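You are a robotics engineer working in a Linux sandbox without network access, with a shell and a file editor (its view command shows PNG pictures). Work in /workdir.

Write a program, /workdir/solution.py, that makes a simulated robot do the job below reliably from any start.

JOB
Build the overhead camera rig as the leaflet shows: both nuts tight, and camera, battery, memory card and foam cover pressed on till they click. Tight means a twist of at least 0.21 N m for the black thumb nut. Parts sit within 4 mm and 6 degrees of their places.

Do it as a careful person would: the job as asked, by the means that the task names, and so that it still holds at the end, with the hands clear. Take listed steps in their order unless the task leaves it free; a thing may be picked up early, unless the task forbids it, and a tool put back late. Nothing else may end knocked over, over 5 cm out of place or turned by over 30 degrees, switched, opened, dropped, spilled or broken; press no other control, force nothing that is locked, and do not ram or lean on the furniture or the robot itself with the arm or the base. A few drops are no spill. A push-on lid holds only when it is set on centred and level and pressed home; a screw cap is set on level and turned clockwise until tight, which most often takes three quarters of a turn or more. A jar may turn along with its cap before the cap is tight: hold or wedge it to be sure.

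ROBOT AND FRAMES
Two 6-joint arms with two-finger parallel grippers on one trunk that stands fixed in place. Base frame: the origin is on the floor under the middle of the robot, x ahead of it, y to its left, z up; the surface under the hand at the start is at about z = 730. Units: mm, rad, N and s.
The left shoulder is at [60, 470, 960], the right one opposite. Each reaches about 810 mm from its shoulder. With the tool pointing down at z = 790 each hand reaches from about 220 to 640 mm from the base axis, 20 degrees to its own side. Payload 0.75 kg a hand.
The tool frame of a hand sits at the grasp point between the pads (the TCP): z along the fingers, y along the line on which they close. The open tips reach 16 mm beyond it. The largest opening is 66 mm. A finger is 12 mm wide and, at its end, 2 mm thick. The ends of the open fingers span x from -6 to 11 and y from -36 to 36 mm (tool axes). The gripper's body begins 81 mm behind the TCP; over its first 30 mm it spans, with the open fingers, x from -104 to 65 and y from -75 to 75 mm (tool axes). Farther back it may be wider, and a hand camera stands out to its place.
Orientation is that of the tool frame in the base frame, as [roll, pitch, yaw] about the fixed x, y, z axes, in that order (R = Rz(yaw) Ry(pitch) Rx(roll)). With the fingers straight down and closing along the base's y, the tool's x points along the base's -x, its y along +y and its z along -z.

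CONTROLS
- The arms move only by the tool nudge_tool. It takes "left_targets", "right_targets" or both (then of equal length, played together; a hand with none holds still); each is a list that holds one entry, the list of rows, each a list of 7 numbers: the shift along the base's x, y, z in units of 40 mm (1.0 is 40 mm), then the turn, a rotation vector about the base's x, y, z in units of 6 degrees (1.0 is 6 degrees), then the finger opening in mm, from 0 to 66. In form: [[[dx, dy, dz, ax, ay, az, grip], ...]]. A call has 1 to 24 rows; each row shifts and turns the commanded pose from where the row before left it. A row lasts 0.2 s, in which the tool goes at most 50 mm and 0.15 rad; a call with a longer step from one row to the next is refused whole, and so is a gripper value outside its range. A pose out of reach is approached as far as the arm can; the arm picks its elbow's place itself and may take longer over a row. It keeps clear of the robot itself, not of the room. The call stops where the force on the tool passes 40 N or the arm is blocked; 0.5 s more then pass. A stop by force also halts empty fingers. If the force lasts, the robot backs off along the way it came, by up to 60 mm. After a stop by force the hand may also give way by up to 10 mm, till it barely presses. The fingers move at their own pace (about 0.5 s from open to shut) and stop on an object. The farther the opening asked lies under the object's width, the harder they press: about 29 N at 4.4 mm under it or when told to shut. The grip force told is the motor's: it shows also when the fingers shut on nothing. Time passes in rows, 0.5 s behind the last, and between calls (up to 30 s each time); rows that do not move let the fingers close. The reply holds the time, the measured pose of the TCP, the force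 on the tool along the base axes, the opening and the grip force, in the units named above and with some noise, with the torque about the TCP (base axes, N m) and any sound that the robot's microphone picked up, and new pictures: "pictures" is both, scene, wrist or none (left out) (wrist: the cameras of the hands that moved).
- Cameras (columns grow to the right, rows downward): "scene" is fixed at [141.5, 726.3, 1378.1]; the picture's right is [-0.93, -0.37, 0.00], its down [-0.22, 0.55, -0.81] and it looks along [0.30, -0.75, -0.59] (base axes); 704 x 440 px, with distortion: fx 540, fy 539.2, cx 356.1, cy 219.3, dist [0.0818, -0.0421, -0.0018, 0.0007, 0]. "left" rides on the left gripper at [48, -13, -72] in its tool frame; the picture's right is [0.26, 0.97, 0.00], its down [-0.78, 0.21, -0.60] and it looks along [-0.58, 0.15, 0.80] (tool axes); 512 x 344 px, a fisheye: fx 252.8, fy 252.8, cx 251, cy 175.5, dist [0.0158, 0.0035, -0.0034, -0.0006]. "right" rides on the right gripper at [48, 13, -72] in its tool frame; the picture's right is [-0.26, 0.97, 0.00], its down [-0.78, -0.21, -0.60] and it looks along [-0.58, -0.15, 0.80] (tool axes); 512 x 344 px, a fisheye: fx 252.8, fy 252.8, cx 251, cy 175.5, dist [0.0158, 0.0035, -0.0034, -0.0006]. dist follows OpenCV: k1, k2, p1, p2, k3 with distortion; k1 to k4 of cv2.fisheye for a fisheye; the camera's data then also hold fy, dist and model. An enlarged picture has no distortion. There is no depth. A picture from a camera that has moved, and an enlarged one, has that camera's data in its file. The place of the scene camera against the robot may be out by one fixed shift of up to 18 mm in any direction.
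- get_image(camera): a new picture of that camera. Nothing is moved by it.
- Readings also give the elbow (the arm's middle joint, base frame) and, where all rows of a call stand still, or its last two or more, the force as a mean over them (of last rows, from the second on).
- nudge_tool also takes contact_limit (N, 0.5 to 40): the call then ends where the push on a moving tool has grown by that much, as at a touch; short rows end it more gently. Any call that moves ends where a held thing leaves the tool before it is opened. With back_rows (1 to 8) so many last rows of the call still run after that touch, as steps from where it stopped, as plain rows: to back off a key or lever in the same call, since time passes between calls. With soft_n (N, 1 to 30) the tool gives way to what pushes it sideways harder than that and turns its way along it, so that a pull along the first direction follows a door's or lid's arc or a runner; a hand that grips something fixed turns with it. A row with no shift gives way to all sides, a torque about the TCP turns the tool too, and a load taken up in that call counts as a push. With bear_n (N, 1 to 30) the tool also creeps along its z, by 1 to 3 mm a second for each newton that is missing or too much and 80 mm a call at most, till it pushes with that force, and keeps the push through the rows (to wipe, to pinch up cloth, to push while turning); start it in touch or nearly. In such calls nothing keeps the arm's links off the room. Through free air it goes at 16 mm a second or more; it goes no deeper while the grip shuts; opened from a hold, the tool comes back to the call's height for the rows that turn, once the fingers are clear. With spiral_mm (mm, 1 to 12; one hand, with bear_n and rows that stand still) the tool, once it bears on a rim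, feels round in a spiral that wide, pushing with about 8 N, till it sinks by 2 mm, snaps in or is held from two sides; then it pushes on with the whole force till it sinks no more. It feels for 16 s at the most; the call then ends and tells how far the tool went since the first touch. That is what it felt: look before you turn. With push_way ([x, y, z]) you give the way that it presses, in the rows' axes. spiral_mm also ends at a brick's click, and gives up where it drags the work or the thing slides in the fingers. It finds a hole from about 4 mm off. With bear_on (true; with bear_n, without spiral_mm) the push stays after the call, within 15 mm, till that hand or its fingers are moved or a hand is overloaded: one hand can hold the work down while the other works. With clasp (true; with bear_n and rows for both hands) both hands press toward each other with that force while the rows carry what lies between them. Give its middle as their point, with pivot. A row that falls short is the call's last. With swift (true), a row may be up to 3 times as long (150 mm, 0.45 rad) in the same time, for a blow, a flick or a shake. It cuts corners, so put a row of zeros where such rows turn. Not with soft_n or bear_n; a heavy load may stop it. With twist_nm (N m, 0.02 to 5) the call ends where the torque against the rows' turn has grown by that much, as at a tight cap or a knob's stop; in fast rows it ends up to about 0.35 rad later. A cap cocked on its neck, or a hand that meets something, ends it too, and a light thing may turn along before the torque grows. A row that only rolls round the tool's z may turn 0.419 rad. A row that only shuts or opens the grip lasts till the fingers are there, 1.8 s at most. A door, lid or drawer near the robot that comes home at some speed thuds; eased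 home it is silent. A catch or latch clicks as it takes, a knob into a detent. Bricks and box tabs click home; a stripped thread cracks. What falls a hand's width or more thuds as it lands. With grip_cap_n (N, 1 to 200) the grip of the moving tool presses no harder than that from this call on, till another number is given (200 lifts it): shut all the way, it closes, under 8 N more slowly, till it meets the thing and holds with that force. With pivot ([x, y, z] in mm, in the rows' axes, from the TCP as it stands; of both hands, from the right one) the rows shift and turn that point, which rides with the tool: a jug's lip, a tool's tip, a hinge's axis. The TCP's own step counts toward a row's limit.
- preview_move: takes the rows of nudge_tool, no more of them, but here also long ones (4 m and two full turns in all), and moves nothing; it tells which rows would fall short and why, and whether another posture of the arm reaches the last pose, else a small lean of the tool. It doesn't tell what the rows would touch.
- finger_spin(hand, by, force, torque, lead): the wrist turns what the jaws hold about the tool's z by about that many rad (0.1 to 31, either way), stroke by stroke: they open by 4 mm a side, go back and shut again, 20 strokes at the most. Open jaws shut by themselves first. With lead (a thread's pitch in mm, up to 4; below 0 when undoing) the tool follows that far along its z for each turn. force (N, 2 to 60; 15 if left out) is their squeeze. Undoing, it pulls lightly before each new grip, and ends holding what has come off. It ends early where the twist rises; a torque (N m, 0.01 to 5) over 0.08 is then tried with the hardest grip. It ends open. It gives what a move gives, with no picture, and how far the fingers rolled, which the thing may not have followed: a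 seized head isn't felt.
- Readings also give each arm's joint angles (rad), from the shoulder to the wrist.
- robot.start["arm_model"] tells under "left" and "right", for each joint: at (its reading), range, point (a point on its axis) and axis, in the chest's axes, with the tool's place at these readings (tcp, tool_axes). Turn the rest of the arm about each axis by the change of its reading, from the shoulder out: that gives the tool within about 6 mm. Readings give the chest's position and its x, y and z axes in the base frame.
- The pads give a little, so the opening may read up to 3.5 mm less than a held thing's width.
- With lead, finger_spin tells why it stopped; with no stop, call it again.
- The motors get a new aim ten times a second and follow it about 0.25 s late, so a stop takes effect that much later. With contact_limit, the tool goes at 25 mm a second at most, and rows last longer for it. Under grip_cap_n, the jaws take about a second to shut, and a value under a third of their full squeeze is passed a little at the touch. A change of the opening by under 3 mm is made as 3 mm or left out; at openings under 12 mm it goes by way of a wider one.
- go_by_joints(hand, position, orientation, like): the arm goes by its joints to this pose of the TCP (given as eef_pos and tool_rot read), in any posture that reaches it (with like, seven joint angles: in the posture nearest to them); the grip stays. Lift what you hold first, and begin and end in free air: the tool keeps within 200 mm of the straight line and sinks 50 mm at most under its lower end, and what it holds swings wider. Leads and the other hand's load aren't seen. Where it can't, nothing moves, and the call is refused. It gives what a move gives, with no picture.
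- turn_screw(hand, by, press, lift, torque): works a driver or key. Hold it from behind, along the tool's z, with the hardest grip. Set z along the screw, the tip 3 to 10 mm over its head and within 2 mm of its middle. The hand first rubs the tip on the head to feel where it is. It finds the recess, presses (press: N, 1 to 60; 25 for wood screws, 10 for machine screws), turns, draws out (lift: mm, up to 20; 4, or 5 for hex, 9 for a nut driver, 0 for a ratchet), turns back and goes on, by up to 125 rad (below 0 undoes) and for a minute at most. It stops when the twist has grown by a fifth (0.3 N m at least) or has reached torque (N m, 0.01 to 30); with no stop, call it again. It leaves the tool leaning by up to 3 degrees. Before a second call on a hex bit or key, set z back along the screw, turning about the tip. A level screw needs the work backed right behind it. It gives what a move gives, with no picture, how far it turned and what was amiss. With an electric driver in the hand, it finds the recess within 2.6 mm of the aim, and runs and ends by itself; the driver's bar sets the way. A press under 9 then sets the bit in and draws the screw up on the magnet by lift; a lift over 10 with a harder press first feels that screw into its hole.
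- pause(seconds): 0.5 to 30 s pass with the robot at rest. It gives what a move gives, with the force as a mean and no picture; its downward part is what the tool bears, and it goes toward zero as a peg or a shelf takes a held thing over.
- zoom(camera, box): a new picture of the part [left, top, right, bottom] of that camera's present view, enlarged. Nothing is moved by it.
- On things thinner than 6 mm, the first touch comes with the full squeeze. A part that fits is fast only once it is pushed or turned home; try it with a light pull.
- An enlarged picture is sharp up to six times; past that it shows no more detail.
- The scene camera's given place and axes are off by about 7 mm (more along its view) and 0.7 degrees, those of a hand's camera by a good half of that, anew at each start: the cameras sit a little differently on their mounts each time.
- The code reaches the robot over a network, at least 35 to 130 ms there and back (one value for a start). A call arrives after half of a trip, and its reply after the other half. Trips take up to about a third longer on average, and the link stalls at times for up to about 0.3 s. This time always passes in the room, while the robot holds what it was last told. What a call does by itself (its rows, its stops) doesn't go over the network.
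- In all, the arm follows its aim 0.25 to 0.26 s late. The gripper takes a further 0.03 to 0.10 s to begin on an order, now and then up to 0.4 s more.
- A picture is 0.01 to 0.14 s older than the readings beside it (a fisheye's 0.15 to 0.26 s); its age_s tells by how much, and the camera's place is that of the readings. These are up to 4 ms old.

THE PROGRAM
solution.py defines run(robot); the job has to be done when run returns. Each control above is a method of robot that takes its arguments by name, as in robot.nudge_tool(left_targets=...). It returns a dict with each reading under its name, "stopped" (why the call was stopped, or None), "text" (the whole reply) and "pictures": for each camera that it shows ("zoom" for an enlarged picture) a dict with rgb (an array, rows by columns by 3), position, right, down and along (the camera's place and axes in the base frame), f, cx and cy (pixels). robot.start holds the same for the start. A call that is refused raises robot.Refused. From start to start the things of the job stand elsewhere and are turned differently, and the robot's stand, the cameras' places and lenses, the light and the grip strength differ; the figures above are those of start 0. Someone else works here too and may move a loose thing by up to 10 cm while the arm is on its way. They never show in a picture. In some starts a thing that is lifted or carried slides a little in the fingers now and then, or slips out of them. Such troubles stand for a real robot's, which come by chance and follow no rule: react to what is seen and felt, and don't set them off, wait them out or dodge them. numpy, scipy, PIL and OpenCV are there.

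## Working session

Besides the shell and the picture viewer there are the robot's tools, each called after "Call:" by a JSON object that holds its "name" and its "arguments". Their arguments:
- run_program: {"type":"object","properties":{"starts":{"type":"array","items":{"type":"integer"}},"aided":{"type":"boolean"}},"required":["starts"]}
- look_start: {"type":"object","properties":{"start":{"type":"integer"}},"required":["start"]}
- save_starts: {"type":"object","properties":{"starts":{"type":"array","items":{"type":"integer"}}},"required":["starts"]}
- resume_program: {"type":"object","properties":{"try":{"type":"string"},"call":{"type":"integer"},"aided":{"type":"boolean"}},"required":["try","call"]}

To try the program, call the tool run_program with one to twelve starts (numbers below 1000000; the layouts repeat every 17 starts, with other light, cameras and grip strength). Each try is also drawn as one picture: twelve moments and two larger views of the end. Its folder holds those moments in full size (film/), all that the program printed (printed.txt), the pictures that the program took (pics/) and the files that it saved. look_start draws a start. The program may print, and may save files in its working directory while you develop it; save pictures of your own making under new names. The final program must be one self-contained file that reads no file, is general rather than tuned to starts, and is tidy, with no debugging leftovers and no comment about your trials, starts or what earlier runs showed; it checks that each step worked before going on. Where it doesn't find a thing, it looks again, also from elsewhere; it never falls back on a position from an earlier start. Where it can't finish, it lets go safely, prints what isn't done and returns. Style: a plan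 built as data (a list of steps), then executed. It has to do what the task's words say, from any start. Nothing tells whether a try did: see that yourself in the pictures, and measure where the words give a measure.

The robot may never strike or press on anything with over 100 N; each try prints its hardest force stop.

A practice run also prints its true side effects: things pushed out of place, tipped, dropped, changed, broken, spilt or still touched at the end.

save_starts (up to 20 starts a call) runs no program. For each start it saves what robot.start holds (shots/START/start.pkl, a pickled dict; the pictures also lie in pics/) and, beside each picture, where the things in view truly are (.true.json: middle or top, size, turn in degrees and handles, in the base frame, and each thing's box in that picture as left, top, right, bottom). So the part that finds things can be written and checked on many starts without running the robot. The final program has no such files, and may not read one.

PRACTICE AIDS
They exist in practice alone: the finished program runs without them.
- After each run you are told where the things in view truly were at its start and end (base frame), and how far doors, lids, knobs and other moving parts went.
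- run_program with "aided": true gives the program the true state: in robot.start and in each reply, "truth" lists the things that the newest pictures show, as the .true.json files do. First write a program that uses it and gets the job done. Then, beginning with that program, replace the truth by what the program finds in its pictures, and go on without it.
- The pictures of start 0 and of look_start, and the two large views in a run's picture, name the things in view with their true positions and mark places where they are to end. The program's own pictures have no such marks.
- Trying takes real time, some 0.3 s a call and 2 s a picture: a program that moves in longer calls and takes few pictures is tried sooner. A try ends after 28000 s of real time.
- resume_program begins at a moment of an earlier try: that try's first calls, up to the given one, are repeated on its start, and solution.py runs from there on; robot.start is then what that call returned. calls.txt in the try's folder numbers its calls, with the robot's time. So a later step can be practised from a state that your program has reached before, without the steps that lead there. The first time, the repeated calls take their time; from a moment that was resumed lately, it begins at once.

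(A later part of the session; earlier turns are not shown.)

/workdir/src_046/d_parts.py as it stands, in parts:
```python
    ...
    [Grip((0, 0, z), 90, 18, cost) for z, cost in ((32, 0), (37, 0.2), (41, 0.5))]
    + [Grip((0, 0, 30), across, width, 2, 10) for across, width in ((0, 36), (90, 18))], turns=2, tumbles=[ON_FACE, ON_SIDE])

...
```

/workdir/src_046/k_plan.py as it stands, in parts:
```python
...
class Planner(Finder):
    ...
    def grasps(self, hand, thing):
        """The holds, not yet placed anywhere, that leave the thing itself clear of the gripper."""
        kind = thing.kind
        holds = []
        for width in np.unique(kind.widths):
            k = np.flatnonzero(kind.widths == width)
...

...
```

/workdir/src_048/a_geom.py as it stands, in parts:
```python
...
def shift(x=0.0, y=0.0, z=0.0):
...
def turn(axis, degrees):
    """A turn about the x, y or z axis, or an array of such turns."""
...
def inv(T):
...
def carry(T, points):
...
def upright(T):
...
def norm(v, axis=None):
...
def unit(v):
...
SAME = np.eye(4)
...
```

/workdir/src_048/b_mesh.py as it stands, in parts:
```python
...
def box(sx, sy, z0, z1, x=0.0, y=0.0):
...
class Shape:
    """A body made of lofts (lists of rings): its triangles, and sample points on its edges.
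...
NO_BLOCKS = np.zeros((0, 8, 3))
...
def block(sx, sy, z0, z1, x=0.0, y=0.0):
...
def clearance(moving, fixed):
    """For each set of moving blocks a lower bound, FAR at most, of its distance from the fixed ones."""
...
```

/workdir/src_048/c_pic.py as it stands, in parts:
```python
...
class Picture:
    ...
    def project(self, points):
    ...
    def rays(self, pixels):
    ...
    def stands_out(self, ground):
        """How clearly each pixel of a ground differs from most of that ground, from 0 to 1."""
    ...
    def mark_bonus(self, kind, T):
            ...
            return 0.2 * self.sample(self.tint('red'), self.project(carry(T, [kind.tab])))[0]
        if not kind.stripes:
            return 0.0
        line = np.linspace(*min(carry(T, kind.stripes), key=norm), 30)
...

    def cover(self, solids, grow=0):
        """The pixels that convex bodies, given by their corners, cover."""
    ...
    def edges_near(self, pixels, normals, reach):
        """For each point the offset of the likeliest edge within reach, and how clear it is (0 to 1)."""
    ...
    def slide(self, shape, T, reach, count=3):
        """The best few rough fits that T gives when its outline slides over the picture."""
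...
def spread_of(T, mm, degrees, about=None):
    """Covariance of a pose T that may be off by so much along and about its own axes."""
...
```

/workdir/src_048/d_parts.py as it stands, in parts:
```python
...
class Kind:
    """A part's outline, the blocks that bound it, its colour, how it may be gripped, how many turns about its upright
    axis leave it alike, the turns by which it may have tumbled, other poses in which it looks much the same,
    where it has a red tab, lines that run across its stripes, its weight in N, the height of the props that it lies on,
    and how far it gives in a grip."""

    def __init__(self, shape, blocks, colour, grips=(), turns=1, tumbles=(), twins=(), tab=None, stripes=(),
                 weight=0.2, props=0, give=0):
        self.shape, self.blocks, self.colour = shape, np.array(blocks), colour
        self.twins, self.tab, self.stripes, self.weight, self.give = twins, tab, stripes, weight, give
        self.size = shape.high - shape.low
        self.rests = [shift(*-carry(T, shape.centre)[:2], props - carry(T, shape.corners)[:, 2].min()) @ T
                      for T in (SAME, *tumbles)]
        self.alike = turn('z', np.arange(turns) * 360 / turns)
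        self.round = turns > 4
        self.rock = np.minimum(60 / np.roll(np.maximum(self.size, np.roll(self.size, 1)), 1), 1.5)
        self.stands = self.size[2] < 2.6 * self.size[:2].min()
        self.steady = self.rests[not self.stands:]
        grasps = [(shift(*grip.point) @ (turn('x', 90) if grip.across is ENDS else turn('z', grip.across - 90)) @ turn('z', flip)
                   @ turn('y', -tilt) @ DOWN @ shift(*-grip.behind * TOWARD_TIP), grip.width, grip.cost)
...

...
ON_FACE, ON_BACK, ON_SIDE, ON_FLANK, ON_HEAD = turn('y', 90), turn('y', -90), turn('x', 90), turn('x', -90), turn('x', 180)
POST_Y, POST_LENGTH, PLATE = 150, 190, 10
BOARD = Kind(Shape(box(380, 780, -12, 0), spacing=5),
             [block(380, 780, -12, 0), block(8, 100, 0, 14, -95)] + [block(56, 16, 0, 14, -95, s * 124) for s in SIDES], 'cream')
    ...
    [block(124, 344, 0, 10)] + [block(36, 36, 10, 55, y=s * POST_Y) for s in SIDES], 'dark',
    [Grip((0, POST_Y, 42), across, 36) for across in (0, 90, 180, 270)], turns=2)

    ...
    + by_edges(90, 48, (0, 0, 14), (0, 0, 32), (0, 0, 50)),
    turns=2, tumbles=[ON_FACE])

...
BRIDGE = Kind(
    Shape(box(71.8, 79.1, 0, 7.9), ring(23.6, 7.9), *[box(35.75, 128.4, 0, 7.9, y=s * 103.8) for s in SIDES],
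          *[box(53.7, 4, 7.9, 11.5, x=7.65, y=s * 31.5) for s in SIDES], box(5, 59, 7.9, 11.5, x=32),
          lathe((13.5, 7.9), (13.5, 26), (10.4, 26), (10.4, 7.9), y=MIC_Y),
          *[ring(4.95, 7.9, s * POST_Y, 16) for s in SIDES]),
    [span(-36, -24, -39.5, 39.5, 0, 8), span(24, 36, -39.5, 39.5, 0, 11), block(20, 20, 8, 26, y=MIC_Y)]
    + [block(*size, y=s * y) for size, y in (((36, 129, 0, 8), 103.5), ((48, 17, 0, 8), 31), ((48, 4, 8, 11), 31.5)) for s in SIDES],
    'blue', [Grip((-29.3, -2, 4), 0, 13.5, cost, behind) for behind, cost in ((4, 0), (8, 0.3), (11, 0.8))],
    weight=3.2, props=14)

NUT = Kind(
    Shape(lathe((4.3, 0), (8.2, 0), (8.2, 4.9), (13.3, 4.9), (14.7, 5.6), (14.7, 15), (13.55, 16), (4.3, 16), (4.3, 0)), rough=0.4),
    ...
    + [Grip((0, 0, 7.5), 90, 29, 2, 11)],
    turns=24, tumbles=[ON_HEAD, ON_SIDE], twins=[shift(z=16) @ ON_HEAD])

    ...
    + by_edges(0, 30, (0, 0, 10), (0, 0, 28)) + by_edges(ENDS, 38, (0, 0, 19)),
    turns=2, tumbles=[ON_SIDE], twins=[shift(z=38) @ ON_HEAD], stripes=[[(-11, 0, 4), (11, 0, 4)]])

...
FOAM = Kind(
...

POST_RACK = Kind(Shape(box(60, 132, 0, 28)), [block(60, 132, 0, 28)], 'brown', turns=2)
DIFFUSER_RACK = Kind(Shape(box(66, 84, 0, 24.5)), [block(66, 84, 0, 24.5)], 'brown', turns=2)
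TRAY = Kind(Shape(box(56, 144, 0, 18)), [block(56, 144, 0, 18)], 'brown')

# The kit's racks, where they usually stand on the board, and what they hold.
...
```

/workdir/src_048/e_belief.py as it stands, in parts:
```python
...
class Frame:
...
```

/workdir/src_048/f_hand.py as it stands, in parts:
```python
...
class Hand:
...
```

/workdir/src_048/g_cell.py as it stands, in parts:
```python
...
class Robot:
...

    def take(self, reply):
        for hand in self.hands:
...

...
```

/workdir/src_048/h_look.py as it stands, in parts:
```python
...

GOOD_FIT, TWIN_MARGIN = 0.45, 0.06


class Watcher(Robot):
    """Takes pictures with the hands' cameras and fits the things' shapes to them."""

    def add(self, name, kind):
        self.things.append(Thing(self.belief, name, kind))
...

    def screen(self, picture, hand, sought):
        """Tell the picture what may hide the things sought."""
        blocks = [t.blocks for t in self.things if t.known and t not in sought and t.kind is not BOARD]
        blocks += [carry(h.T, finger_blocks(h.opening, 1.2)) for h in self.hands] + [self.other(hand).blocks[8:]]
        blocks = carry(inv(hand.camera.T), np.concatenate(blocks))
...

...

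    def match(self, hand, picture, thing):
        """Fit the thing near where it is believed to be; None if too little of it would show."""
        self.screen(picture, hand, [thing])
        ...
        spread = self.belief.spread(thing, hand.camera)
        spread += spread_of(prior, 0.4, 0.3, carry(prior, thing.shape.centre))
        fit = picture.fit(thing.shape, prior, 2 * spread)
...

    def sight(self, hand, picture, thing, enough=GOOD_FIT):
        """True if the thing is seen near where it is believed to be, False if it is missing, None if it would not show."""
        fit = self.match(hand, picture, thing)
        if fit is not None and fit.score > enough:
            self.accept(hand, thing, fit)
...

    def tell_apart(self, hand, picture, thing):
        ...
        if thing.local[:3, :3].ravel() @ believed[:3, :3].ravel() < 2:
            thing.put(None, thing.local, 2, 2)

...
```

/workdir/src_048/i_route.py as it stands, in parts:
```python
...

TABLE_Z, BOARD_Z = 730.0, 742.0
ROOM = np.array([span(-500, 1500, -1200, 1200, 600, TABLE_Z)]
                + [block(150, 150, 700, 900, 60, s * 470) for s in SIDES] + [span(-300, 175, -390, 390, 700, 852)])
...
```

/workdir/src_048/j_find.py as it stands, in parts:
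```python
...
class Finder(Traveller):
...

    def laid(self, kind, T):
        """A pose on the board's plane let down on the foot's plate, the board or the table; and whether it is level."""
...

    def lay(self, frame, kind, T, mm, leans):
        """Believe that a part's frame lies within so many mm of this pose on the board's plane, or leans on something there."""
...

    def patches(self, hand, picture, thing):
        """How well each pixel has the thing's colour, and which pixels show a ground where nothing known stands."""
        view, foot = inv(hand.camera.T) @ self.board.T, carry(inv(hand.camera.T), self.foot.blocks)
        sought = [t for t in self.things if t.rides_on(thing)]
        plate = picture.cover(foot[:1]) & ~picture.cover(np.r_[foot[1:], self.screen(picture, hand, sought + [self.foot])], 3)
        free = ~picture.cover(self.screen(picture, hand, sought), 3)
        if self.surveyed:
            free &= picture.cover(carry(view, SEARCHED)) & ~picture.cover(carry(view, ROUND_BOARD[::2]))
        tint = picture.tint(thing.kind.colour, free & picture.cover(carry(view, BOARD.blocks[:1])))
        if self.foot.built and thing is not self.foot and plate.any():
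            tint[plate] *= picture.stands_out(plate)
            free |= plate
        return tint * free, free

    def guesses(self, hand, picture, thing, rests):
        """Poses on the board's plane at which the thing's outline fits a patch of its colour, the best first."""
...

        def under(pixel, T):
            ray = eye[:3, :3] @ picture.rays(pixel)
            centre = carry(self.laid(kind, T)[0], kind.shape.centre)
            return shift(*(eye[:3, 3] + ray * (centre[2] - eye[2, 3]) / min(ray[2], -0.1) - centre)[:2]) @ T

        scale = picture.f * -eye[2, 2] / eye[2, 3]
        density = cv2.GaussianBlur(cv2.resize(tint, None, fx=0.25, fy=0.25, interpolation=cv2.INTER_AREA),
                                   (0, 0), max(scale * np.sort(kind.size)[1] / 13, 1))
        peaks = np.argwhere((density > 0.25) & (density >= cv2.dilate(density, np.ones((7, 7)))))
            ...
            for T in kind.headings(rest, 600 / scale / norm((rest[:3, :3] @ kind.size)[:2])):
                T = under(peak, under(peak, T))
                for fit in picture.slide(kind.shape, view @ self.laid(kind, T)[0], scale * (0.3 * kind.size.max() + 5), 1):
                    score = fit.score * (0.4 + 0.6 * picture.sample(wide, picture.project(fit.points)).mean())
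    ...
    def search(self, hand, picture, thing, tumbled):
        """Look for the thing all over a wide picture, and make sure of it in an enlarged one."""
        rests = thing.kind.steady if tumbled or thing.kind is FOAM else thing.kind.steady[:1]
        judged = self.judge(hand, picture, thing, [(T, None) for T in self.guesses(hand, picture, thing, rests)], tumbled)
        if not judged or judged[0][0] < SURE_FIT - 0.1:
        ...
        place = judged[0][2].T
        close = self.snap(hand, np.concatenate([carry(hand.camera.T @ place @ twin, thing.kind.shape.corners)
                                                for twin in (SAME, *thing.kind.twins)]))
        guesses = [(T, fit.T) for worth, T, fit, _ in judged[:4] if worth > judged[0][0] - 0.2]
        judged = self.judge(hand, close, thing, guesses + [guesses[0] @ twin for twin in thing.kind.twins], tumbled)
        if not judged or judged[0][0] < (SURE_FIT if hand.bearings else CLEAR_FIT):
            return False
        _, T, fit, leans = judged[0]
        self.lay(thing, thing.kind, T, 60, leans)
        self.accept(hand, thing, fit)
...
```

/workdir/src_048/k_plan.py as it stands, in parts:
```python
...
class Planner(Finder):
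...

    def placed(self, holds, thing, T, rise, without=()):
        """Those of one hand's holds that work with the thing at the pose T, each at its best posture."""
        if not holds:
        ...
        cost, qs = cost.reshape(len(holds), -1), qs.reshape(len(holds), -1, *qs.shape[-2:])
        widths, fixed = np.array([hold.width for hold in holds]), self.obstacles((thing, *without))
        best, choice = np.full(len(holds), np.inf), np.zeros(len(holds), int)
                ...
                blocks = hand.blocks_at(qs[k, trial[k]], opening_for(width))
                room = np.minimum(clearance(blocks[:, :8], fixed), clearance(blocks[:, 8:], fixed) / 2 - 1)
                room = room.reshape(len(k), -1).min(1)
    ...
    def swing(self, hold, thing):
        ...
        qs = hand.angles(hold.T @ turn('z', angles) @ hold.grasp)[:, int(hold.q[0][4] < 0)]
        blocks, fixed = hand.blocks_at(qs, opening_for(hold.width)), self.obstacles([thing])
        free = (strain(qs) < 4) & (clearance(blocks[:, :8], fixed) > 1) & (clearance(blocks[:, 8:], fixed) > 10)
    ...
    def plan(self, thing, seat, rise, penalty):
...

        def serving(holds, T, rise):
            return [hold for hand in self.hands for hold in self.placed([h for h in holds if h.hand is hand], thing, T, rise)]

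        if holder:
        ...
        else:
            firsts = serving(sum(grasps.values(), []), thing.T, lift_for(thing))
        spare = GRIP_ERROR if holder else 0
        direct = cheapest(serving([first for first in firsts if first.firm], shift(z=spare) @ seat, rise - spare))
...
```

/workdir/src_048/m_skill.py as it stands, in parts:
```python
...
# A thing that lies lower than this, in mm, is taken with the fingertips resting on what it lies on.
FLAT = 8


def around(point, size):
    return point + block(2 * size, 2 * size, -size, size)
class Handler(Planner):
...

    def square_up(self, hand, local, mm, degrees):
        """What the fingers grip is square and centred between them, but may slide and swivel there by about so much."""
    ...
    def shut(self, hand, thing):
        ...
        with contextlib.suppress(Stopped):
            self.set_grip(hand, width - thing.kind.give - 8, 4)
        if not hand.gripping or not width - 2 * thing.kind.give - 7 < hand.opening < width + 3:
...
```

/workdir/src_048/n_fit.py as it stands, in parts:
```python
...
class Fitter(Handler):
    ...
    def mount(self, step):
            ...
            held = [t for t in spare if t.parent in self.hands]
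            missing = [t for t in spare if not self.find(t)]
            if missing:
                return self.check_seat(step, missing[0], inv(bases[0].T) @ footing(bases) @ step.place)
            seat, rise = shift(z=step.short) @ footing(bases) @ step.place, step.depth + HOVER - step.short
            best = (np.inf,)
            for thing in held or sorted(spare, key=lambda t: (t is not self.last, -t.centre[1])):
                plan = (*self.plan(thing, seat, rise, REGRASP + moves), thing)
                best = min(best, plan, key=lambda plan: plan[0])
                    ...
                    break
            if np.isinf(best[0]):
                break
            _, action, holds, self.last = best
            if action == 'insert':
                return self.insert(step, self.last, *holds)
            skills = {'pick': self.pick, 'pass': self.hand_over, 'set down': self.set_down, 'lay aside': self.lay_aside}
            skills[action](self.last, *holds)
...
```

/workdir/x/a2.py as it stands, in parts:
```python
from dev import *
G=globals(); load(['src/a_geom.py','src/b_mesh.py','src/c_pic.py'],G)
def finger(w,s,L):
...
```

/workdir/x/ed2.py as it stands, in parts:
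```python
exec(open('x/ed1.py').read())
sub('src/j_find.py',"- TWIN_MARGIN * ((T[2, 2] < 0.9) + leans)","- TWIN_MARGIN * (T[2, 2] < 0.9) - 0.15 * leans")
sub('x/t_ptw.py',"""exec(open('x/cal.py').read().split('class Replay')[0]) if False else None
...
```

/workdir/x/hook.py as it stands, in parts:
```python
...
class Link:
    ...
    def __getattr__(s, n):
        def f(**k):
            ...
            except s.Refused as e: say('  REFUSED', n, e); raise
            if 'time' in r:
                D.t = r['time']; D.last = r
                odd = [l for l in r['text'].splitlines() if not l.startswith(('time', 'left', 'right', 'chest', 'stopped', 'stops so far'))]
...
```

```bash
cd /workdir && cat x/ed1.py | head -30 && grep -n "without" src/*.py | cut -c1-160 && cat > x/ed3.py <<'E'
exec(open('x/ed1.py').read().split('\n\n\n')[0]) if False else None
def sub(path, old, new):
    s = open(path).read(); assert s.count(old) == 1, (path, old, s.count(old)); open(path, 'w').write(s.replace(old, new))
# A: full squeeze
sub('src/m_skill.py', "self.set_grip(hand, width - thing.kind.give - 8, 4)", "self.set_grip(hand, width - SQUEEZE, 4)")
sub('src/m_skill.py', "FLAT = 8\n", "FLAT = 8\n# So far under a thing's width, in mm, the fingers press with all their force on what is hard, and gently on foam.\nSQUEEZE = 13\n")
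# B: collar
sub('src/d_parts.py', """    where it has a red tab, lines that run across its stripes, its weight in N, the height of the props that it lies on,
    and how far it gives in a grip.\"\"\"""", """    where it has a red tab, lines that run across its stripes, the radius of a collar on its underside, the flat tops
    that other things may fall on, its weight in N, the height of the props that it lies on, and how far it gives in a grip.\"\"\"""")
sub('src/d_parts.py', """tab=None, stripes=(),
                 weight=0.2, props=0, give=0):
        self.shape, self.blocks, self.colour = shape, np.array(blocks), colour
        self.twins, self.tab, self.stripes, self.weight, self.give = twins, tab, stripes, weight, give
""", """tab=None, stripes=(), collar=0,
                 tops=(), weight=0.2, props=0, give=0):
        self.shape, self.blocks, self.colour, self.tops = shape, np.array(blocks), colour, tops
        self.twins, self.tab, self.stripes, self.collar, self.weight, self.give = twins, tab, stripes, collar, weight, give
""")
sub('src/d_parts.py', """        self.stands = self.size[2] < 2.6 * self.size[:2].min()
        self.steady = self.rests[not self.stands:]
""", """        sizes = [np.abs(rest[:3, :3] @ self.size) for rest in self.rests]
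        self.steady = [rest for rest, size in zip(self.rests, sizes) if size[2] < 2.6 * size[:2].min()]
        self.stands = self.steady[0] is self.rests[0]
""")
sub('src/d_parts.py', "twins=[shift(z=16) @ ON_HEAD])", "twins=[shift(z=16) @ ON_HEAD], collar=8.2)")
sub('src/d_parts.py', "turns=2, tumbles=[ON_FACE])", "turns=2, tumbles=[ON_FACE, ON_SIDE])")
sub('src/d_parts.py', "turns=2, tumbles=[ON_SIDE], twins=[shift(z=38) @ ON_HEAD]", "turns=2, tumbles=[ON_SIDE, ON_FACE], twins=[shift(z=38) @ ON_HEAD]")
sub('src/d_parts.py', "for across in (0, 90, 180, 270)], turns=2)", "for across in (0, 90, 180, 270)], turns=2, tops=[(124, 344, PLATE)])")
sub('src/d_parts.py', "    weight=3.2, props=14)", "    tops=[(72, 79, 10), (36, 336, 8)], weight=3.2, props=14)")
sub('src/d_parts.py', """POST_RACK = Kind(Shape(box(60, 132, 0, 28)), [block(60, 132, 0, 28)], 'brown', turns=2)
DIFFUSER_RACK = Kind(Shape(box(66, 84, 0, 24.5)), [block(66, 84, 0, 24.5)], 'brown', turns=2)
TRAY = Kind(Shape(box(56, 144, 0, 18)), [block(56, 144, 0, 18)], 'brown')
""", """POST_RACK, DIFFUSER_RACK, TRAY = (
    Kind(Shape(box(sx, sy, 0, top)), [block(sx, sy, 0, top)], 'brown', turns=turns, tops=[(sx, sy, top)])
    for sx, sy, top, turns in ((60, 132, 28, 2), (66, 84, 24.5, 2), (56, 144, 18, 1)))
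""")
sub('src/c_pic.py', """the part's red tab, or its stripes, where the part then has them.\"\"\"""", """the part's red tab, collar or stripes where the part then has them.\"\"\"""")
sub('src/c_pic.py', """        if not kind.stripes:
""", """        if kind.collar and unit(T[:3, 3]) @ T[:3, 2] > 0.3:
            rim = self.project((T @ turn('z', np.arange(0, 360, 9)) @ shift(kind.collar))[:, :3, 3])
            offset, clear = self.edges_near(rim, unit(rim - rim.mean(0)), 2)
            return 0.3 * (np.mean(clear * np.exp(-0.5 * (offset / 1.5) ** 2)) - 0.5)
        if not kind.stripes:
""")
sub('src/h_look.py', """    def match(self, hand, picture, thing):
        \"\"\"Fit the thing near where it is believed to be; None if too little of it would show.\"\"\"""", """    def match(self, hand, picture, thing, mm=0.4):
        \"\"\"Fit the thing near where it is believed to be, give or take so many mm more; None if too little of it would show.\"\"\"""")
sub('src/h_look.py', "spread += spread_of(prior, 0.4, 0.3,", "spread += spread_of(prior, mm, 0.3,")
sub('src/h_look.py', "            fit = self.match(hand, picture, thing)\n            score", "            fit = self.match(hand, picture, thing, 2.5)\n            score")
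sub('src/h_look.py', "thing.put(None, thing.local, 2, 2)", "thing.put(None, thing.local, 3, 2)")
sub('src/h_look.py', """    def screen(self, picture, hand, sought):
        \"\"\"Tell the picture what may hide the things sought.\"\"\"
        blocks = [t.blocks for t in self.things if t.known and t not in sought and t.kind is not BOARD]
""", """    def screen(self, picture, hand, sought, grounds=()):
        \"\"\"Tell the picture what may hide the things sought; of the grounds that they may lie on, only the tall parts do.\"\"\"
        blocks = [t.blocks[~(is_low(t.blocks) & (t in grounds))]
                  for t in self.things if t.known and t not in sought and t.kind is not BOARD]
""")
sub('src/h_look.py', """GOOD_FIT, TWIN_MARGIN = 0.45, 0.06
""", """GOOD_FIT, TWIN_MARGIN = 0.45, 0.06
TABLE_Z, BOARD_Z = 730.0, 742.0


def is_low(blocks):
    return blocks[..., 2].max(-1) < BOARD_Z + 33
""")
sub('src/i_route.py', "TABLE_Z, BOARD_Z = 730.0, 742.0\n", "")
s = open('src/j_find.py').read()
a, b = s.index("    def laid(self, kind, T):"), s.index("    def lay(self, frame")
s = s[:a] + '''    def grounds(self, kind):
        """The big things on the board that a thing of this kind may have fallen on."""
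        fallen = self.foot.built and (kind is BRIDGE or not kind.tops)
        return [t for t in self.things if fallen and t.known and t.kind.tops and t.kind is not kind and is_low(t.blocks).any()]

    def laid(self, kind, T):
        """A pose on the board's plane let down on a big thing, the board or the table; and whether it is level."""
        for ground in self.grounds(kind):
            frame = upright(inv(self.board.T) @ ground.T)
            local = shift(z=frame[2, 3]) @ inv(frame) @ T
            for sx, sy, top in ground.kind.tops:
                if ground is self.foot:
                    on_top, level = let_down(kind, local, (sx / 2, sy / 2), top)
                    if carry(on_top, kind.shape.centre)[2] > carry(T, kind.shape.centre)[2] - top + 1.5:
                        return shift(z=top) @ frame @ on_top, level
                elif (np.abs(carry(local, kind.shape.centre)[:2]) < (sx / 2, sy / 2)).all():
                    return shift(z=top) @ frame @ local, False
        return let_down(kind, T, HALF_BOARD, BOARD_Z - TABLE_Z)

''' + s[b:]
a, b = s.index("    def patches(self"), s.index("    def guesses(self")
s = s[:a] + '''    def patches(self, hand, picture, thing):
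        """How well each pixel has the thing's colour, and which pixels show a ground where nothing known stands."""
        view, grounds = inv(hand.camera.T) @ self.board.T, self.grounds(thing.kind)
        free = ~picture.cover(self.screen(picture, hand, [t for t in self.things if t.rides_on(thing)], grounds), 3)
        if self.surveyed:
            free &= picture.cover(carry(view, SEARCHED)) & ~picture.cover(carry(view, ROUND_BOARD[::2]), 6)
        tops = [free & picture.cover(carry(inv(hand.camera.T), t.blocks[is_low(t.blocks)]), 3) for t in grounds]
        tint = picture.tint(thing.kind.colour, free & picture.cover(carry(view, BOARD.blocks[:1])) & ~np.any(tops, 0))
        for top in filter(np.any, tops):
            tint[top] *= picture.stands_out(top)
        return tint * free, free

''' + s[b:]
open('src/j_find.py', 'w').write(s)
sub('src/j_find.py', """        def under(pixel, T):
            ray = eye[:3, :3] @ picture.rays(pixel)
            centre = carry(self.laid(kind, T)[0], kind.shape.centre)
            return shift(*(eye[:3, 3] + ray * (centre[2] - eye[2, 3]) / min(ray[2], -0.1) - centre)[:2]) @ T
""", """        def under(pixel, T):
            \"\"\"T shifted so that, once it is let down, its middle shows at the pixel.\"\"\"
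            ray, centre = eye[:3, :3] @ picture.rays(pixel), carry(shift(z=22) @ T, kind.shape.centre)
            for _ in range(3):
                T = shift(*(eye[:3, 3] + ray * (centre[2] - eye[2, 3]) / min(ray[2], -0.1) - centre)[:2]) @ T
                centre = carry(self.laid(kind, T)[0], kind.shape.centre)
            return T
""")
sub('src/j_find.py', "                T = under(peak, under(peak, T))\n", "                T = under(peak, T)\n")
sub('src/j_find.py', """        rests = thing.kind.steady if tumbled or thing.kind is FOAM else thing.kind.steady[:1]
""", """        kind = thing.kind
        rests = kind.rests if self.setbacks > 1 else kind.steady if tumbled or kind is FOAM else kind.steady[:1]
""")
sub('src/j_find.py', """        close = self.snap(hand, np.concatenate([carry(hand.camera.T @ place @ twin, thing.kind.shape.corners)
                                                for twin in (SAME, *thing.kind.twins)]))
        guesses = [(T, fit.T) for worth, T, fit, _ in judged[:4] if worth > judged[0][0] - 0.2]
        judged = self.judge(hand, close, thing, guesses + [guesses[0] @ twin for twin in thing.kind.twins], tumbled)
""", """        close = self.snap(hand, np.concatenate([carry(hand.camera.T @ place @ twin, kind.shape.corners)
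                                                for twin in (SAME, *kind.twins)]))
        guesses = [(T, fit.T) for worth, T, fit, _ in judged[:4] if worth > judged[0][0] - 0.2]
        guesses += [(judged[0][1] @ twin, fit.T) for twin in kind.twins
                    for fit in close.slide(kind.shape, place @ twin, 6 * close.f / place[2, 3], 1)]
        judged = self.judge(hand, close, thing, guesses, tumbled)
""")
sub('src/j_find.py', "self.lay(thing, thing.kind, T, 60, leans)", "self.lay(thing, kind, T, 60, leans)")
# E: no first hold
sub('src/k_plan.py', """    def placed(self, holds, thing, T, rise, without=()):
        \"\"\"Those of one hand's holds that work with the thing at the pose T, each at its best posture.\"\"\"""",
"""    def placed(self, holds, thing, T, rise, graze=0):
        \"\"\"Those of one hand's holds that work with the thing at the pose T, each at its best posture.
        The fingers may graze other things by so many mm.\"\"\"""")
sub('src/k_plan.py', "self.obstacles((thing, *without))", "self.obstacles([thing])")
sub('src/k_plan.py', "room = np.minimum(clearance(blocks[:, :8], fixed), clearance", "room = np.minimum(clearance(blocks[:, :8], fixed) + graze, clearance")
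sub('src/k_plan.py', """        def serving(holds, T, rise):
            return [hold for hand in self.hands for hold in self.placed([h for h in holds if h.hand is hand], thing, T, rise)]
""", """        def serving(holds, *place):
            return [hold for hand in self.hands for hold in self.placed([h for h in holds if h.hand is hand], thing, *place)]
""")
sub('src/k_plan.py', """            firsts = serving(sum(grasps.values(), []), thing.T, lift_for(thing))
""", """            place = sum(grasps.values(), []), thing.T, lift_for(thing)
            firsts = serving(*place) or serving(*place, np.clip(self.setbacks - 1, 0, 5))
""")
sub('src/m_skill.py', """    def square_up(self""", """    def reconsider(self, thing):
        \"\"\"Look afresh, from a chance direction, at a loose thing that seems to offer no grip.\"\"\"
        hand, *view = self.outlook(*carry(inv(self.board.T), thing.centre)[:2], 220)
        if self.overview(hand, *view):
            thing.doubt(3, 3, about=thing.centre)
            self.inspect(hand, thing, twins=True)

    def square_up(self""")
sub('src/n_fit.py', """            missing = [t for t in spare if not self.find(t)]
            if missing:
                return self.check_seat(step, missing[0], inv(bases[0].T) @ footing(bases) @ step.place)
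            seat, rise = shift(z=step.short) @ footing(bases) @ step.place, step.depth + HOVER - step.short
""", """            missing = [t for t in spare if not self.find(t)]
            seat, rise = shift(z=step.short) @ footing(bases) @ step.place, step.depth + HOVER - step.short
            if missing and norm((missing[0].T - seat)[:2, 3]) < 15:
                return self.check_seat(step, missing[0], inv(bases[0].T) @ footing(bases) @ step.place)
            if missing:
                raise Trouble('the %s is nowhere to be seen' % missing[0].name)
""")
sub('src/n_fit.py', """            if np.isinf(best[0]):
                break
""", """            if np.isinf(best[0]):
                for thing in spare:
                    if thing.parent is None:
                        self.reconsider(thing)
                break
""")
E
./py x/ed3.py && ./py build.py && sed -n 1,122p src/e_belief.py | grep -n "def \|class " ; cat x/ideal.py | head -80
```

```text
import re
def sub(path, old, new, count=1):
    s=open(path).read()
    assert s.count(old)>=1, (path, old)
    assert count!=1 or s.count(old)==1, ('many', path, old)
    open(path,'w').write(s.replace(old,new))
def method(path, name, new):
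    """replace a method or function by name"""
    s=open(path).read()
    m=re.search(r'^( *)def %s\(.*?(?=^\1(?:def |@)|^class |^# ---|^def |^[A-Z_]+ = |\Z)'%name, s, re.S|re.M)
    assert m,(path,name)
    tail=m.group(0)[len(m.group(0).rstrip('\n')):]
    open(path,'w').write(s[:m.start()]+new.strip('\n')+tail+s[m.end():])
src/h_look.py:16:        """An enlarged picture that holds the given points of the base frame; without points, the widest one."""
src/i_route.py:25:    def obstacles(self, without=(), arm=None):
src/i_route.py:29:                   if t.known and t not in without and not any(t is hand.holds for hand in self.hands)]
src/i_route.py:31:            blocks.append(arm.blocks_at(arm.q, arm.opening, arm.load if arm.holds not in without else NO_BLOCKS)[0])
src/k_plan.py:60:    def placed(self, holds, thing, T, rise, without=()):
src/k_plan.py:68:        widths, fixed = np.array([hold.width for hold in holds]), self.obstacles((thing, *without))
5:class Belief:
8:    def __init__(self):
11:    def add(self, frame, size):
16:    def forget(self, slot):
19:    def jacobian(self, frame, point):
27:    def relative(self, thing, viewer, point=None):
33:    def spread(self, thing, viewer, point=None):
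37:    def update(self, thing, viewer, seen, information, pull, blur):
50:class Frame:
53:    def __init__(self, belief, parent=None, local=SAME):
58:    def T(self):
61:    def effect(self, point):
68:    def correct(self, step):
71:    def doubt(self, mm, degrees, axes=None, about=None):
79:    def put(self, parent, T, mm, degrees, axes=None, about=None):
85:    def rides_on(self, frame):
89:class Thing(Frame):
95:    def __init__(self, belief, name, kind):
101:    def put(self, parent, *place, **where):
106:    def doubt(self, *how, **where):
112:    def support(self):
117:    def blocks(self):
121:    def centre(self):
"""ideal.py S ... : the whole plan on a perfect robot (planning and routing only)"""
exec(open('x/t7.py').read().split("if __name__")[0])
class Ideal(Fitter):
    def play(s,*a,**k): pass
    def drive(s,h,qs):
        n=sum(map(singular,qs))
        if n: s.note('S%d'%n)
        h.q=qs[-1]; h.opening=h.opening if h.holds else h.grip; s.rows+=len(qs)
    def glide(s,goals,pace=15,free=True):
        for h,g in goals.items(): h.q=h.line(g,pace)[-1]
    def lead(s,h,start,goals,pace=8,**k):
        for g in goals: h.q=h.line(g,pace)[-1]
        return h.q
    def set_grip(s,h,o,rows=2): h.grip=h.opening=o
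    def shut(s,h,t): h.grip=h.hold.width-8; h.opening=h.hold.width
    def inspect(s,*a,**k): pass
    def look(s,h,things,*a,**k): return [True]*len(things)
    def check_hold(s,h,e=None): return True
    def check_seat(s,st,t,p,l=(),c=0): t.name=st.name; t.built=True; s.built[st.name]=t; t.put(t.parent,t.T,.5,.5)
    def press_home(s,seat): return True
    def twist(s,seat,hold,height,a,b,testing):
        s.stroke(seat,hold,height,[a,b],8,3); s.turned=getattr(s,'turned',0)+a-b
        return b,(0.4 if s.turned>2000 else 0.1)
    def turning_hold(s,t,*a):
        s.turned=0; h=super().turning_hold(t,*a)
        if h is not NO_HOLD: s.note('%s%d swing%d/%d'%(h.hand.side[0],tilt(h.grasp),*s.swing(h,t)))
        return h
    def slide_in(s,seat): s.lead(seat.hand,0,[seat.tool(seat.step.short)]); return True
    def route(s,h,g):
        t=time.process_time(); r=super().route(h,g); t=time.process_time()-t
        if r is None or t>2: s.note('ROUTE%s(%.0fs)'%('-FAIL' if r is None else '',t)); s.bad.append((h.side,h.q,g))
        return r
    def note(s,x): s.notes.append(x)
    def pick(s,t,h): s.note('%s%d'%(h.hand.side[0],tilt(h.grasp))); super().pick(t,h)
    def set_down(s,t,h): s.note('_'); super().set_down(t,h)
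    def hand_over(s,t,g,h): s.note('~%s%d'%(h.hand.side[0],tilt(h.grasp))); super().hand_over(t,g,h)
    def insert(s,st,t,h): s.note('c%.1f'%h.cost); super().insert(st,t,h)
    def post_watch(s,*a):
        e=super().post_watch(*a)
        if e is None: s.note('NOEYE')
        return e
def ideal(n):
    w=world(n,Ideal); w.notes=[]; w.rows=0; w.bad=[]; return w
if __name__=='__main__':
  for a in sys.argv[1:]:
    w=ideal(int(a)); out=[]; t0=time.process_time(); G['print']=lambda *a: w.note('['+' '.join(map(str,a[1:]))[:40]+']')
    try:
        x0=w.foot.T[:2,3]; carry_out(w,w.draw_foot); out.append('foot %s->%s'%(x0.round(),w.foot.T[:2,3].round())+''.join(w.notes))
        for st in PLAN:
            w.notes=[]; out.append(''.join(x[0] for x in st.name.split())+':'); carry_out(w,w.tighten if st.finish=="screw" else w.mount,st); out[-1]+=' '.join(w.notes)
    except (Lost,AttributeError) as e: out[-1]+=" ".join(w.notes[:9])+" LOST"
    del G['print']; print(a,'cpu %.0fs rows %d'%(time.process_time()-t0,w.rows),' | '.join(out),flush=True)
```

```bash
cd /workdir && cat > x/ed4.py <<'E'
exec(open('x/ed1.py').read())
sub('src/d_parts.py', """        self.rests = [shift(*-carry(T, shape.centre)[:2], props - carry(T, shape.corners)[:, 2].min()) @ T
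                      for T in (SAME, *tumbles)]
""", """        self.rests = [shift(*-carry(T, shape.centre)[:2], props * (k == 0) - carry(T, shape.corners)[:, 2].min()) @ T
                      for k, T in enumerate((SAME, *tumbles))]
""")
sub('src/d_parts.py', "for behind, cost in ((4, 0), (8, 0.3), (11, 0.8))],\n    tops=", "for behind, cost in ((4, 0), (8, 0.3), (11, 0.8), (14, 3))],\n    tumbles=[SAME], tops=")
sub('src/i_route.py', "arm.load if arm.holds not in without else NO_BLOCKS)[0])", "arm.load)[0])")
sub('x/hook.py', "def take(", "def take(") if 'def take(' in open('x/hook.py').read() else None
sub('x/hook.py', "            if 'time' in r:\n", "            if D.t > OPT.get('cap', 2400): raise RuntimeError('time cap')\n            if 'time' in r:\n")
E
./py x/ed4.py && ./py build.py && cat > x/t_b16.py <<'E'
exec(open('x/st.py').read())
G['print']=lambda *a: w.note('['+' '.join(map(str,a[1:]))[:40]+']')
for k,which in ((13,PLAN[11]),(11,PLAN[9])):
    w=state('runs/048_start135',k)
    n=[t for t in w.things if t.kind is NUT and t.T[1,3]<-420][0]
    n.put(None,shift(n.T[0,3],n.T[1,3],746)@ON_HEAD,1,1)
    if k==11:
        m=[t for t in w.things if t.kind is NUT and t is not n][0]; w.things.remove(m)
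    t0=time.process_time(); carry_out(w,w.mount,which); print(which.name,w.notes,time.process_time()-t0)
for run,dx,dy in (('048_start135',-50,10),('048_start124',-45,-30),('048_start130',-60,20)):
    w=state('runs/'+run,10); w.bridge.put(None,shift(dx,dy,-14)@w.bridge.T,1,1)
    t0=time.process_time()
    try: carry_out(w,w.mount,PLAN[8])
    except Lost: pass
    print(run,'flat bridge',w.notes,time.process_time()-t0)
E
(./py x/t_b16.py > v/b16.txt 2>&1 &) ; time ./py x/t_search.py 100 110 119; cat v/b16.txt
```

```text
100 battery [464, -31, 751] 90 0:0.80/2>0.74/1/t86L(lev 0.71 mark 0.08/0.00) 1:0.75/1>0.96/0/t90(lev 0.96 mark 0.17/0.00) . 3:0.85/2>0.90/3/t89(lev 0.90 mark 0.19/0.00) 4:0.91/1>0.86/2/t90(lev 0.86 mark 0.17/0.00) 5:0.76/2>0.78/1/t89(lev 0.78 mark 0.00/0.00) . 7:0.81/2>0.90/1/t90(lev 0.90 mark 0.20/0.00)
100 light panel FALSE 0 4:0.54 5:0.55
100 light panel [399, 284, 803] 33 0:0.54/15 . . . . .
100 light panel [455, 325, 767] 0 . . . . .
100 memory card FALSE 0 0:0.72 1:0.56 3:0.64 4:0.86 5:0.72 7:0.53
100 nut [297, -324, 750] 0 . . . .
100 nut [344, -54, 772] 180 . 1:0.67/5>0.72/6/t179(lev 0.72 mark 0.09/0.00) 2:0.76/4>0.76/4/t179(lev 0.76 mark 0.09/0.00) . 4:0.84/0>0.78/3/t179(lev 0.78 mark 0.09/0.00) 5:0.81/0>0.79/3/t179(lev 0.79 mark 0.07/0.00) . .
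100 post FALSE 0 3:0.48 5:0.50
100 post [-73, 973, 10] 90 . . . . .
100 post [530, 194, 752] 90 . . 2:0.80/2>0.79/2/t91(lev 0.79 mark 0.00/0.00) . . .
110 battery [528, -68, 773] 0 . 1:0.83/10>0.93/8/t1L(lev 0.90 mark 0.19/0.00) 2:0.70/9>1.03/9/t0(lev 1.03 mark 0.15/0.00) 3:0.63/9>0.83/9/t0(lev 0.83 mark 0.16/0.00) 4:0.76/9>1.02/9/t0(lev 1.02 mark 0.17/0.00) 5:0.86/10>0.77/9/t0(lev 0.77 mark 0.03/0.00) . .
110 light panel [546, 383, 764] 22 . . . . . .
110 light panel [592, 321, 767] 0 0:0.82/12>0.80/13/t0(lev 0.80 mark 0.00/0.00) . . . . . 6:0.71/12>0.81/13/t0(lev 0.81 mark 0.00/0.00) .
110 memory card FALSE 0 4:0.91
110 microphone FALSE 0 0:0.57 2:0.58 6:0.57
110 microphone [348, -308, 751] 90 . . . . 7:0.58/6>0.63/5/t89(lev 0.63 mark 0.00/0.00)
110 nut [431, -76, 772] 0 . 1:0.71/9>0.80/8/t0(lev 0.80 mark 0.00/-0.12) . 3:0.63/8>0.78/8/t0(lev 0.78 mark 0.00/-0.11) 4:0.77/7>0.86/6/t0(lev 0.86 mark 0.00/-0.10) 5:0.73/9>0.76/8/t0(lev 0.76 mark 0.00/-0.10) . .
110 nut [502, -427, 738] 0 . . . .
110 post FALSE 0 2:0.67
110 post [429, 182, 752] 90 0:0.52/19>0.57/12/t90(lev 0.57 mark 0.00/0.00) . . 4:0.48/21>0.59/19/t91(lev 0.59 mark 0.00/0.00) . . .
110 post [462, 280, 804] 59 . . . . .
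119 battery [487, -17, 761] 90 0:0.77/2>0.62/2/t90(lev 0.62 mark 0.03/0.00) 1:0.70/1>0.94/3/t90(lev 0.94 mark 0.18/0.00) . . 4:0.61/1>0.84/2/t90(lev 0.84 mark 0.12/0.00) 5:0.76/2>0.86/2/t89(lev 0.86 mark 0.17/0.00) . .
119 diffuser FALSE 0 7:0.45
119 diffuser [305, 143, 744] 90 0:0.96/1>0.78/1/t89(lev 0.78 mark 0.00/0.00) 2:0.86/1 4:0.86/2>0.85/2/t90(lev 0.85 mark 0.00/0.00) 5:0.88/3>0.74/3/t90(lev 0.74 mark 0.00/0.00) 6:0.69/10L>0.84/1/t90(lev 0.84 mark 0.00/0.00)
119 diffuser [402, 105, 753] 90 1:0.71/22L>0.65/8/t90L(lev 0.19 mark 0.00/0.00) 3:0.58/9>0.57/6/t89L(lev 0.36 mark 0.00/0.00)
119 light panel [419, 195, 801] 14 0:0.65/2L . . . . . .
119 light panel [464, 224, 767] 0 . . . 4:0.57/1>0.55/2/t0(lev 0.55 mark 0.00/0.00) . . .
119 memory card FALSE 0 0:0.62
119 microphone FALSE 0 0:0.60 4:0.56
119 microphone [423, 35, 751] 90 1:0.49/3>0.72/2/t90(lev 0.72 mark 0.00/0.00) . . . . .
119 nut FALSE 0 2:0.50
119 nut [309, -400, 750] 0 . . . . . . .
119 nut [495, -223, 757] 90 . . . . . . .
119 post [410, 236, 769] 81 . . . . . .
119 post [479, 128, 762] 90 . 1:0.66/8>0.70/9/t89(lev 0.70 mark 0.00/0.00) . . 4:0.54/22>0.63/2/t89(lev 0.63 mark 0.00/0.00) . . .
Traceback (most recent call last):
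  File "src/z_run.py", line 11, in carry_out
    return action(*arguments)
  File "src/n_fit.py", line 277, in mount
    missing = [t for t in spare if not self.find(t)]
                                       ~~~~~~~~~^^^
  File "src/j_find.py", line 232, in find
    self.scan(*self.outlook(x, y, 300), tumbled=thing.sightings + self.setbacks > 0)
    ~~~~~~~~~^^^^^^^^^^^^^^^^^^^^^^^^^^^^^^^^^^^^^^^^^^^^^^^^^^^^^^^^^^^^^^^^^^^^^^^
  File "src/j_find.py", line 189, in scan
    picture, absent = self.overview(hand, *view), set()
                      ~~~~~~~~~~~~~^^^^^^^^^^^^^
  File "src/j_find.py", line 173, in overview
    return self.snap(hand)
           ~~~~~~~~~^^^^^^
  File "src/h_look.py", line 28, in snap
    view = self.robot.zoom(camera=hand.side, box=[left, top, left + size, top + size])['pictures']['zoom']
           ^^^^^^^^^^^^^^^
AttributeError: 'NoneType' object has no attribute 'zoom'

During handling of the above exception, another exception occurred:

Traceback (most recent call last):
  File "/workdir/x/t_b16.py", line 13, in <module>
    try: carry_out(w,w.mount,PLAN[8])
         ~~~~~~~~~^^^^^^^^^^^^^^^^^^^
  File "src/z_run.py", line 12, in carry_out
    except (Trouble, rig.robot.Refused) as trouble:
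                     ^^^^^^^^^^^^^^^^^
AttributeError: 'NoneType' object has no attribute 'Refused'
real	4m31.757s
user	4m26.174s
sys	0m0.509s
```

```bash
cd /workdir && cat > x/t_b16.py <<'E'
exec(open('x/st.py').read())
import builtins
P=lambda *a: builtins.print(*a,flush=True)
G['print']=lambda *a: w.note('['+' '.join(map(str,a[1:]))[:40]+']')
class R: Refused=KeyError
for k,which in ((13,PLAN[11]),(11,PLAN[9])):
    w=state('runs/048_start135',k); w.robot=R
    n=[t for t in w.things if t.kind is NUT and t.T[1,3]<-420][0]
    n.put(None,shift(n.T[0,3],n.T[1,3],746)@ON_HEAD,1,1)
    if k==11:
        m=[t for t in w.things if t.kind is NUT and t is not n][0]; w.things.remove(m)
    t0=time.process_time(); carry_out(w,w.mount,which); P(which.name,w.notes,time.process_time()-t0)
for run,dx,dy in (('048_start135',-50,10),('048_start124',-45,-30),('048_start130',-60,20)):
    w=state('runs/'+run,10); w.bridge.put(None,shift(dx,dy,-14)@w.bridge.T,1,1); w.robot=R
    t0=time.process_time()
    try: carry_out(w,w.mount,PLAN[8])
    except (Lost,AttributeError): pass
    P(run,'flat bridge',w.notes,time.process_time()-t0)
E
timeout 200 ./py x/t_b16.py
```

```text
right nut ['r165', '~l0', 'S2', '~r83', 'c0.7', 'S3'] 116.484320735
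left nut ['r172', '~l-68', 'S2', 'c0.2', 'S5'] 7.950132535999998
048_start135 flat bridge ['l0'] 2.164633727000009
048_start124 flat bridge ['r0'] 3.3601275569999984
048_start130 flat bridge ['l0'] 2.5386152549999963
```

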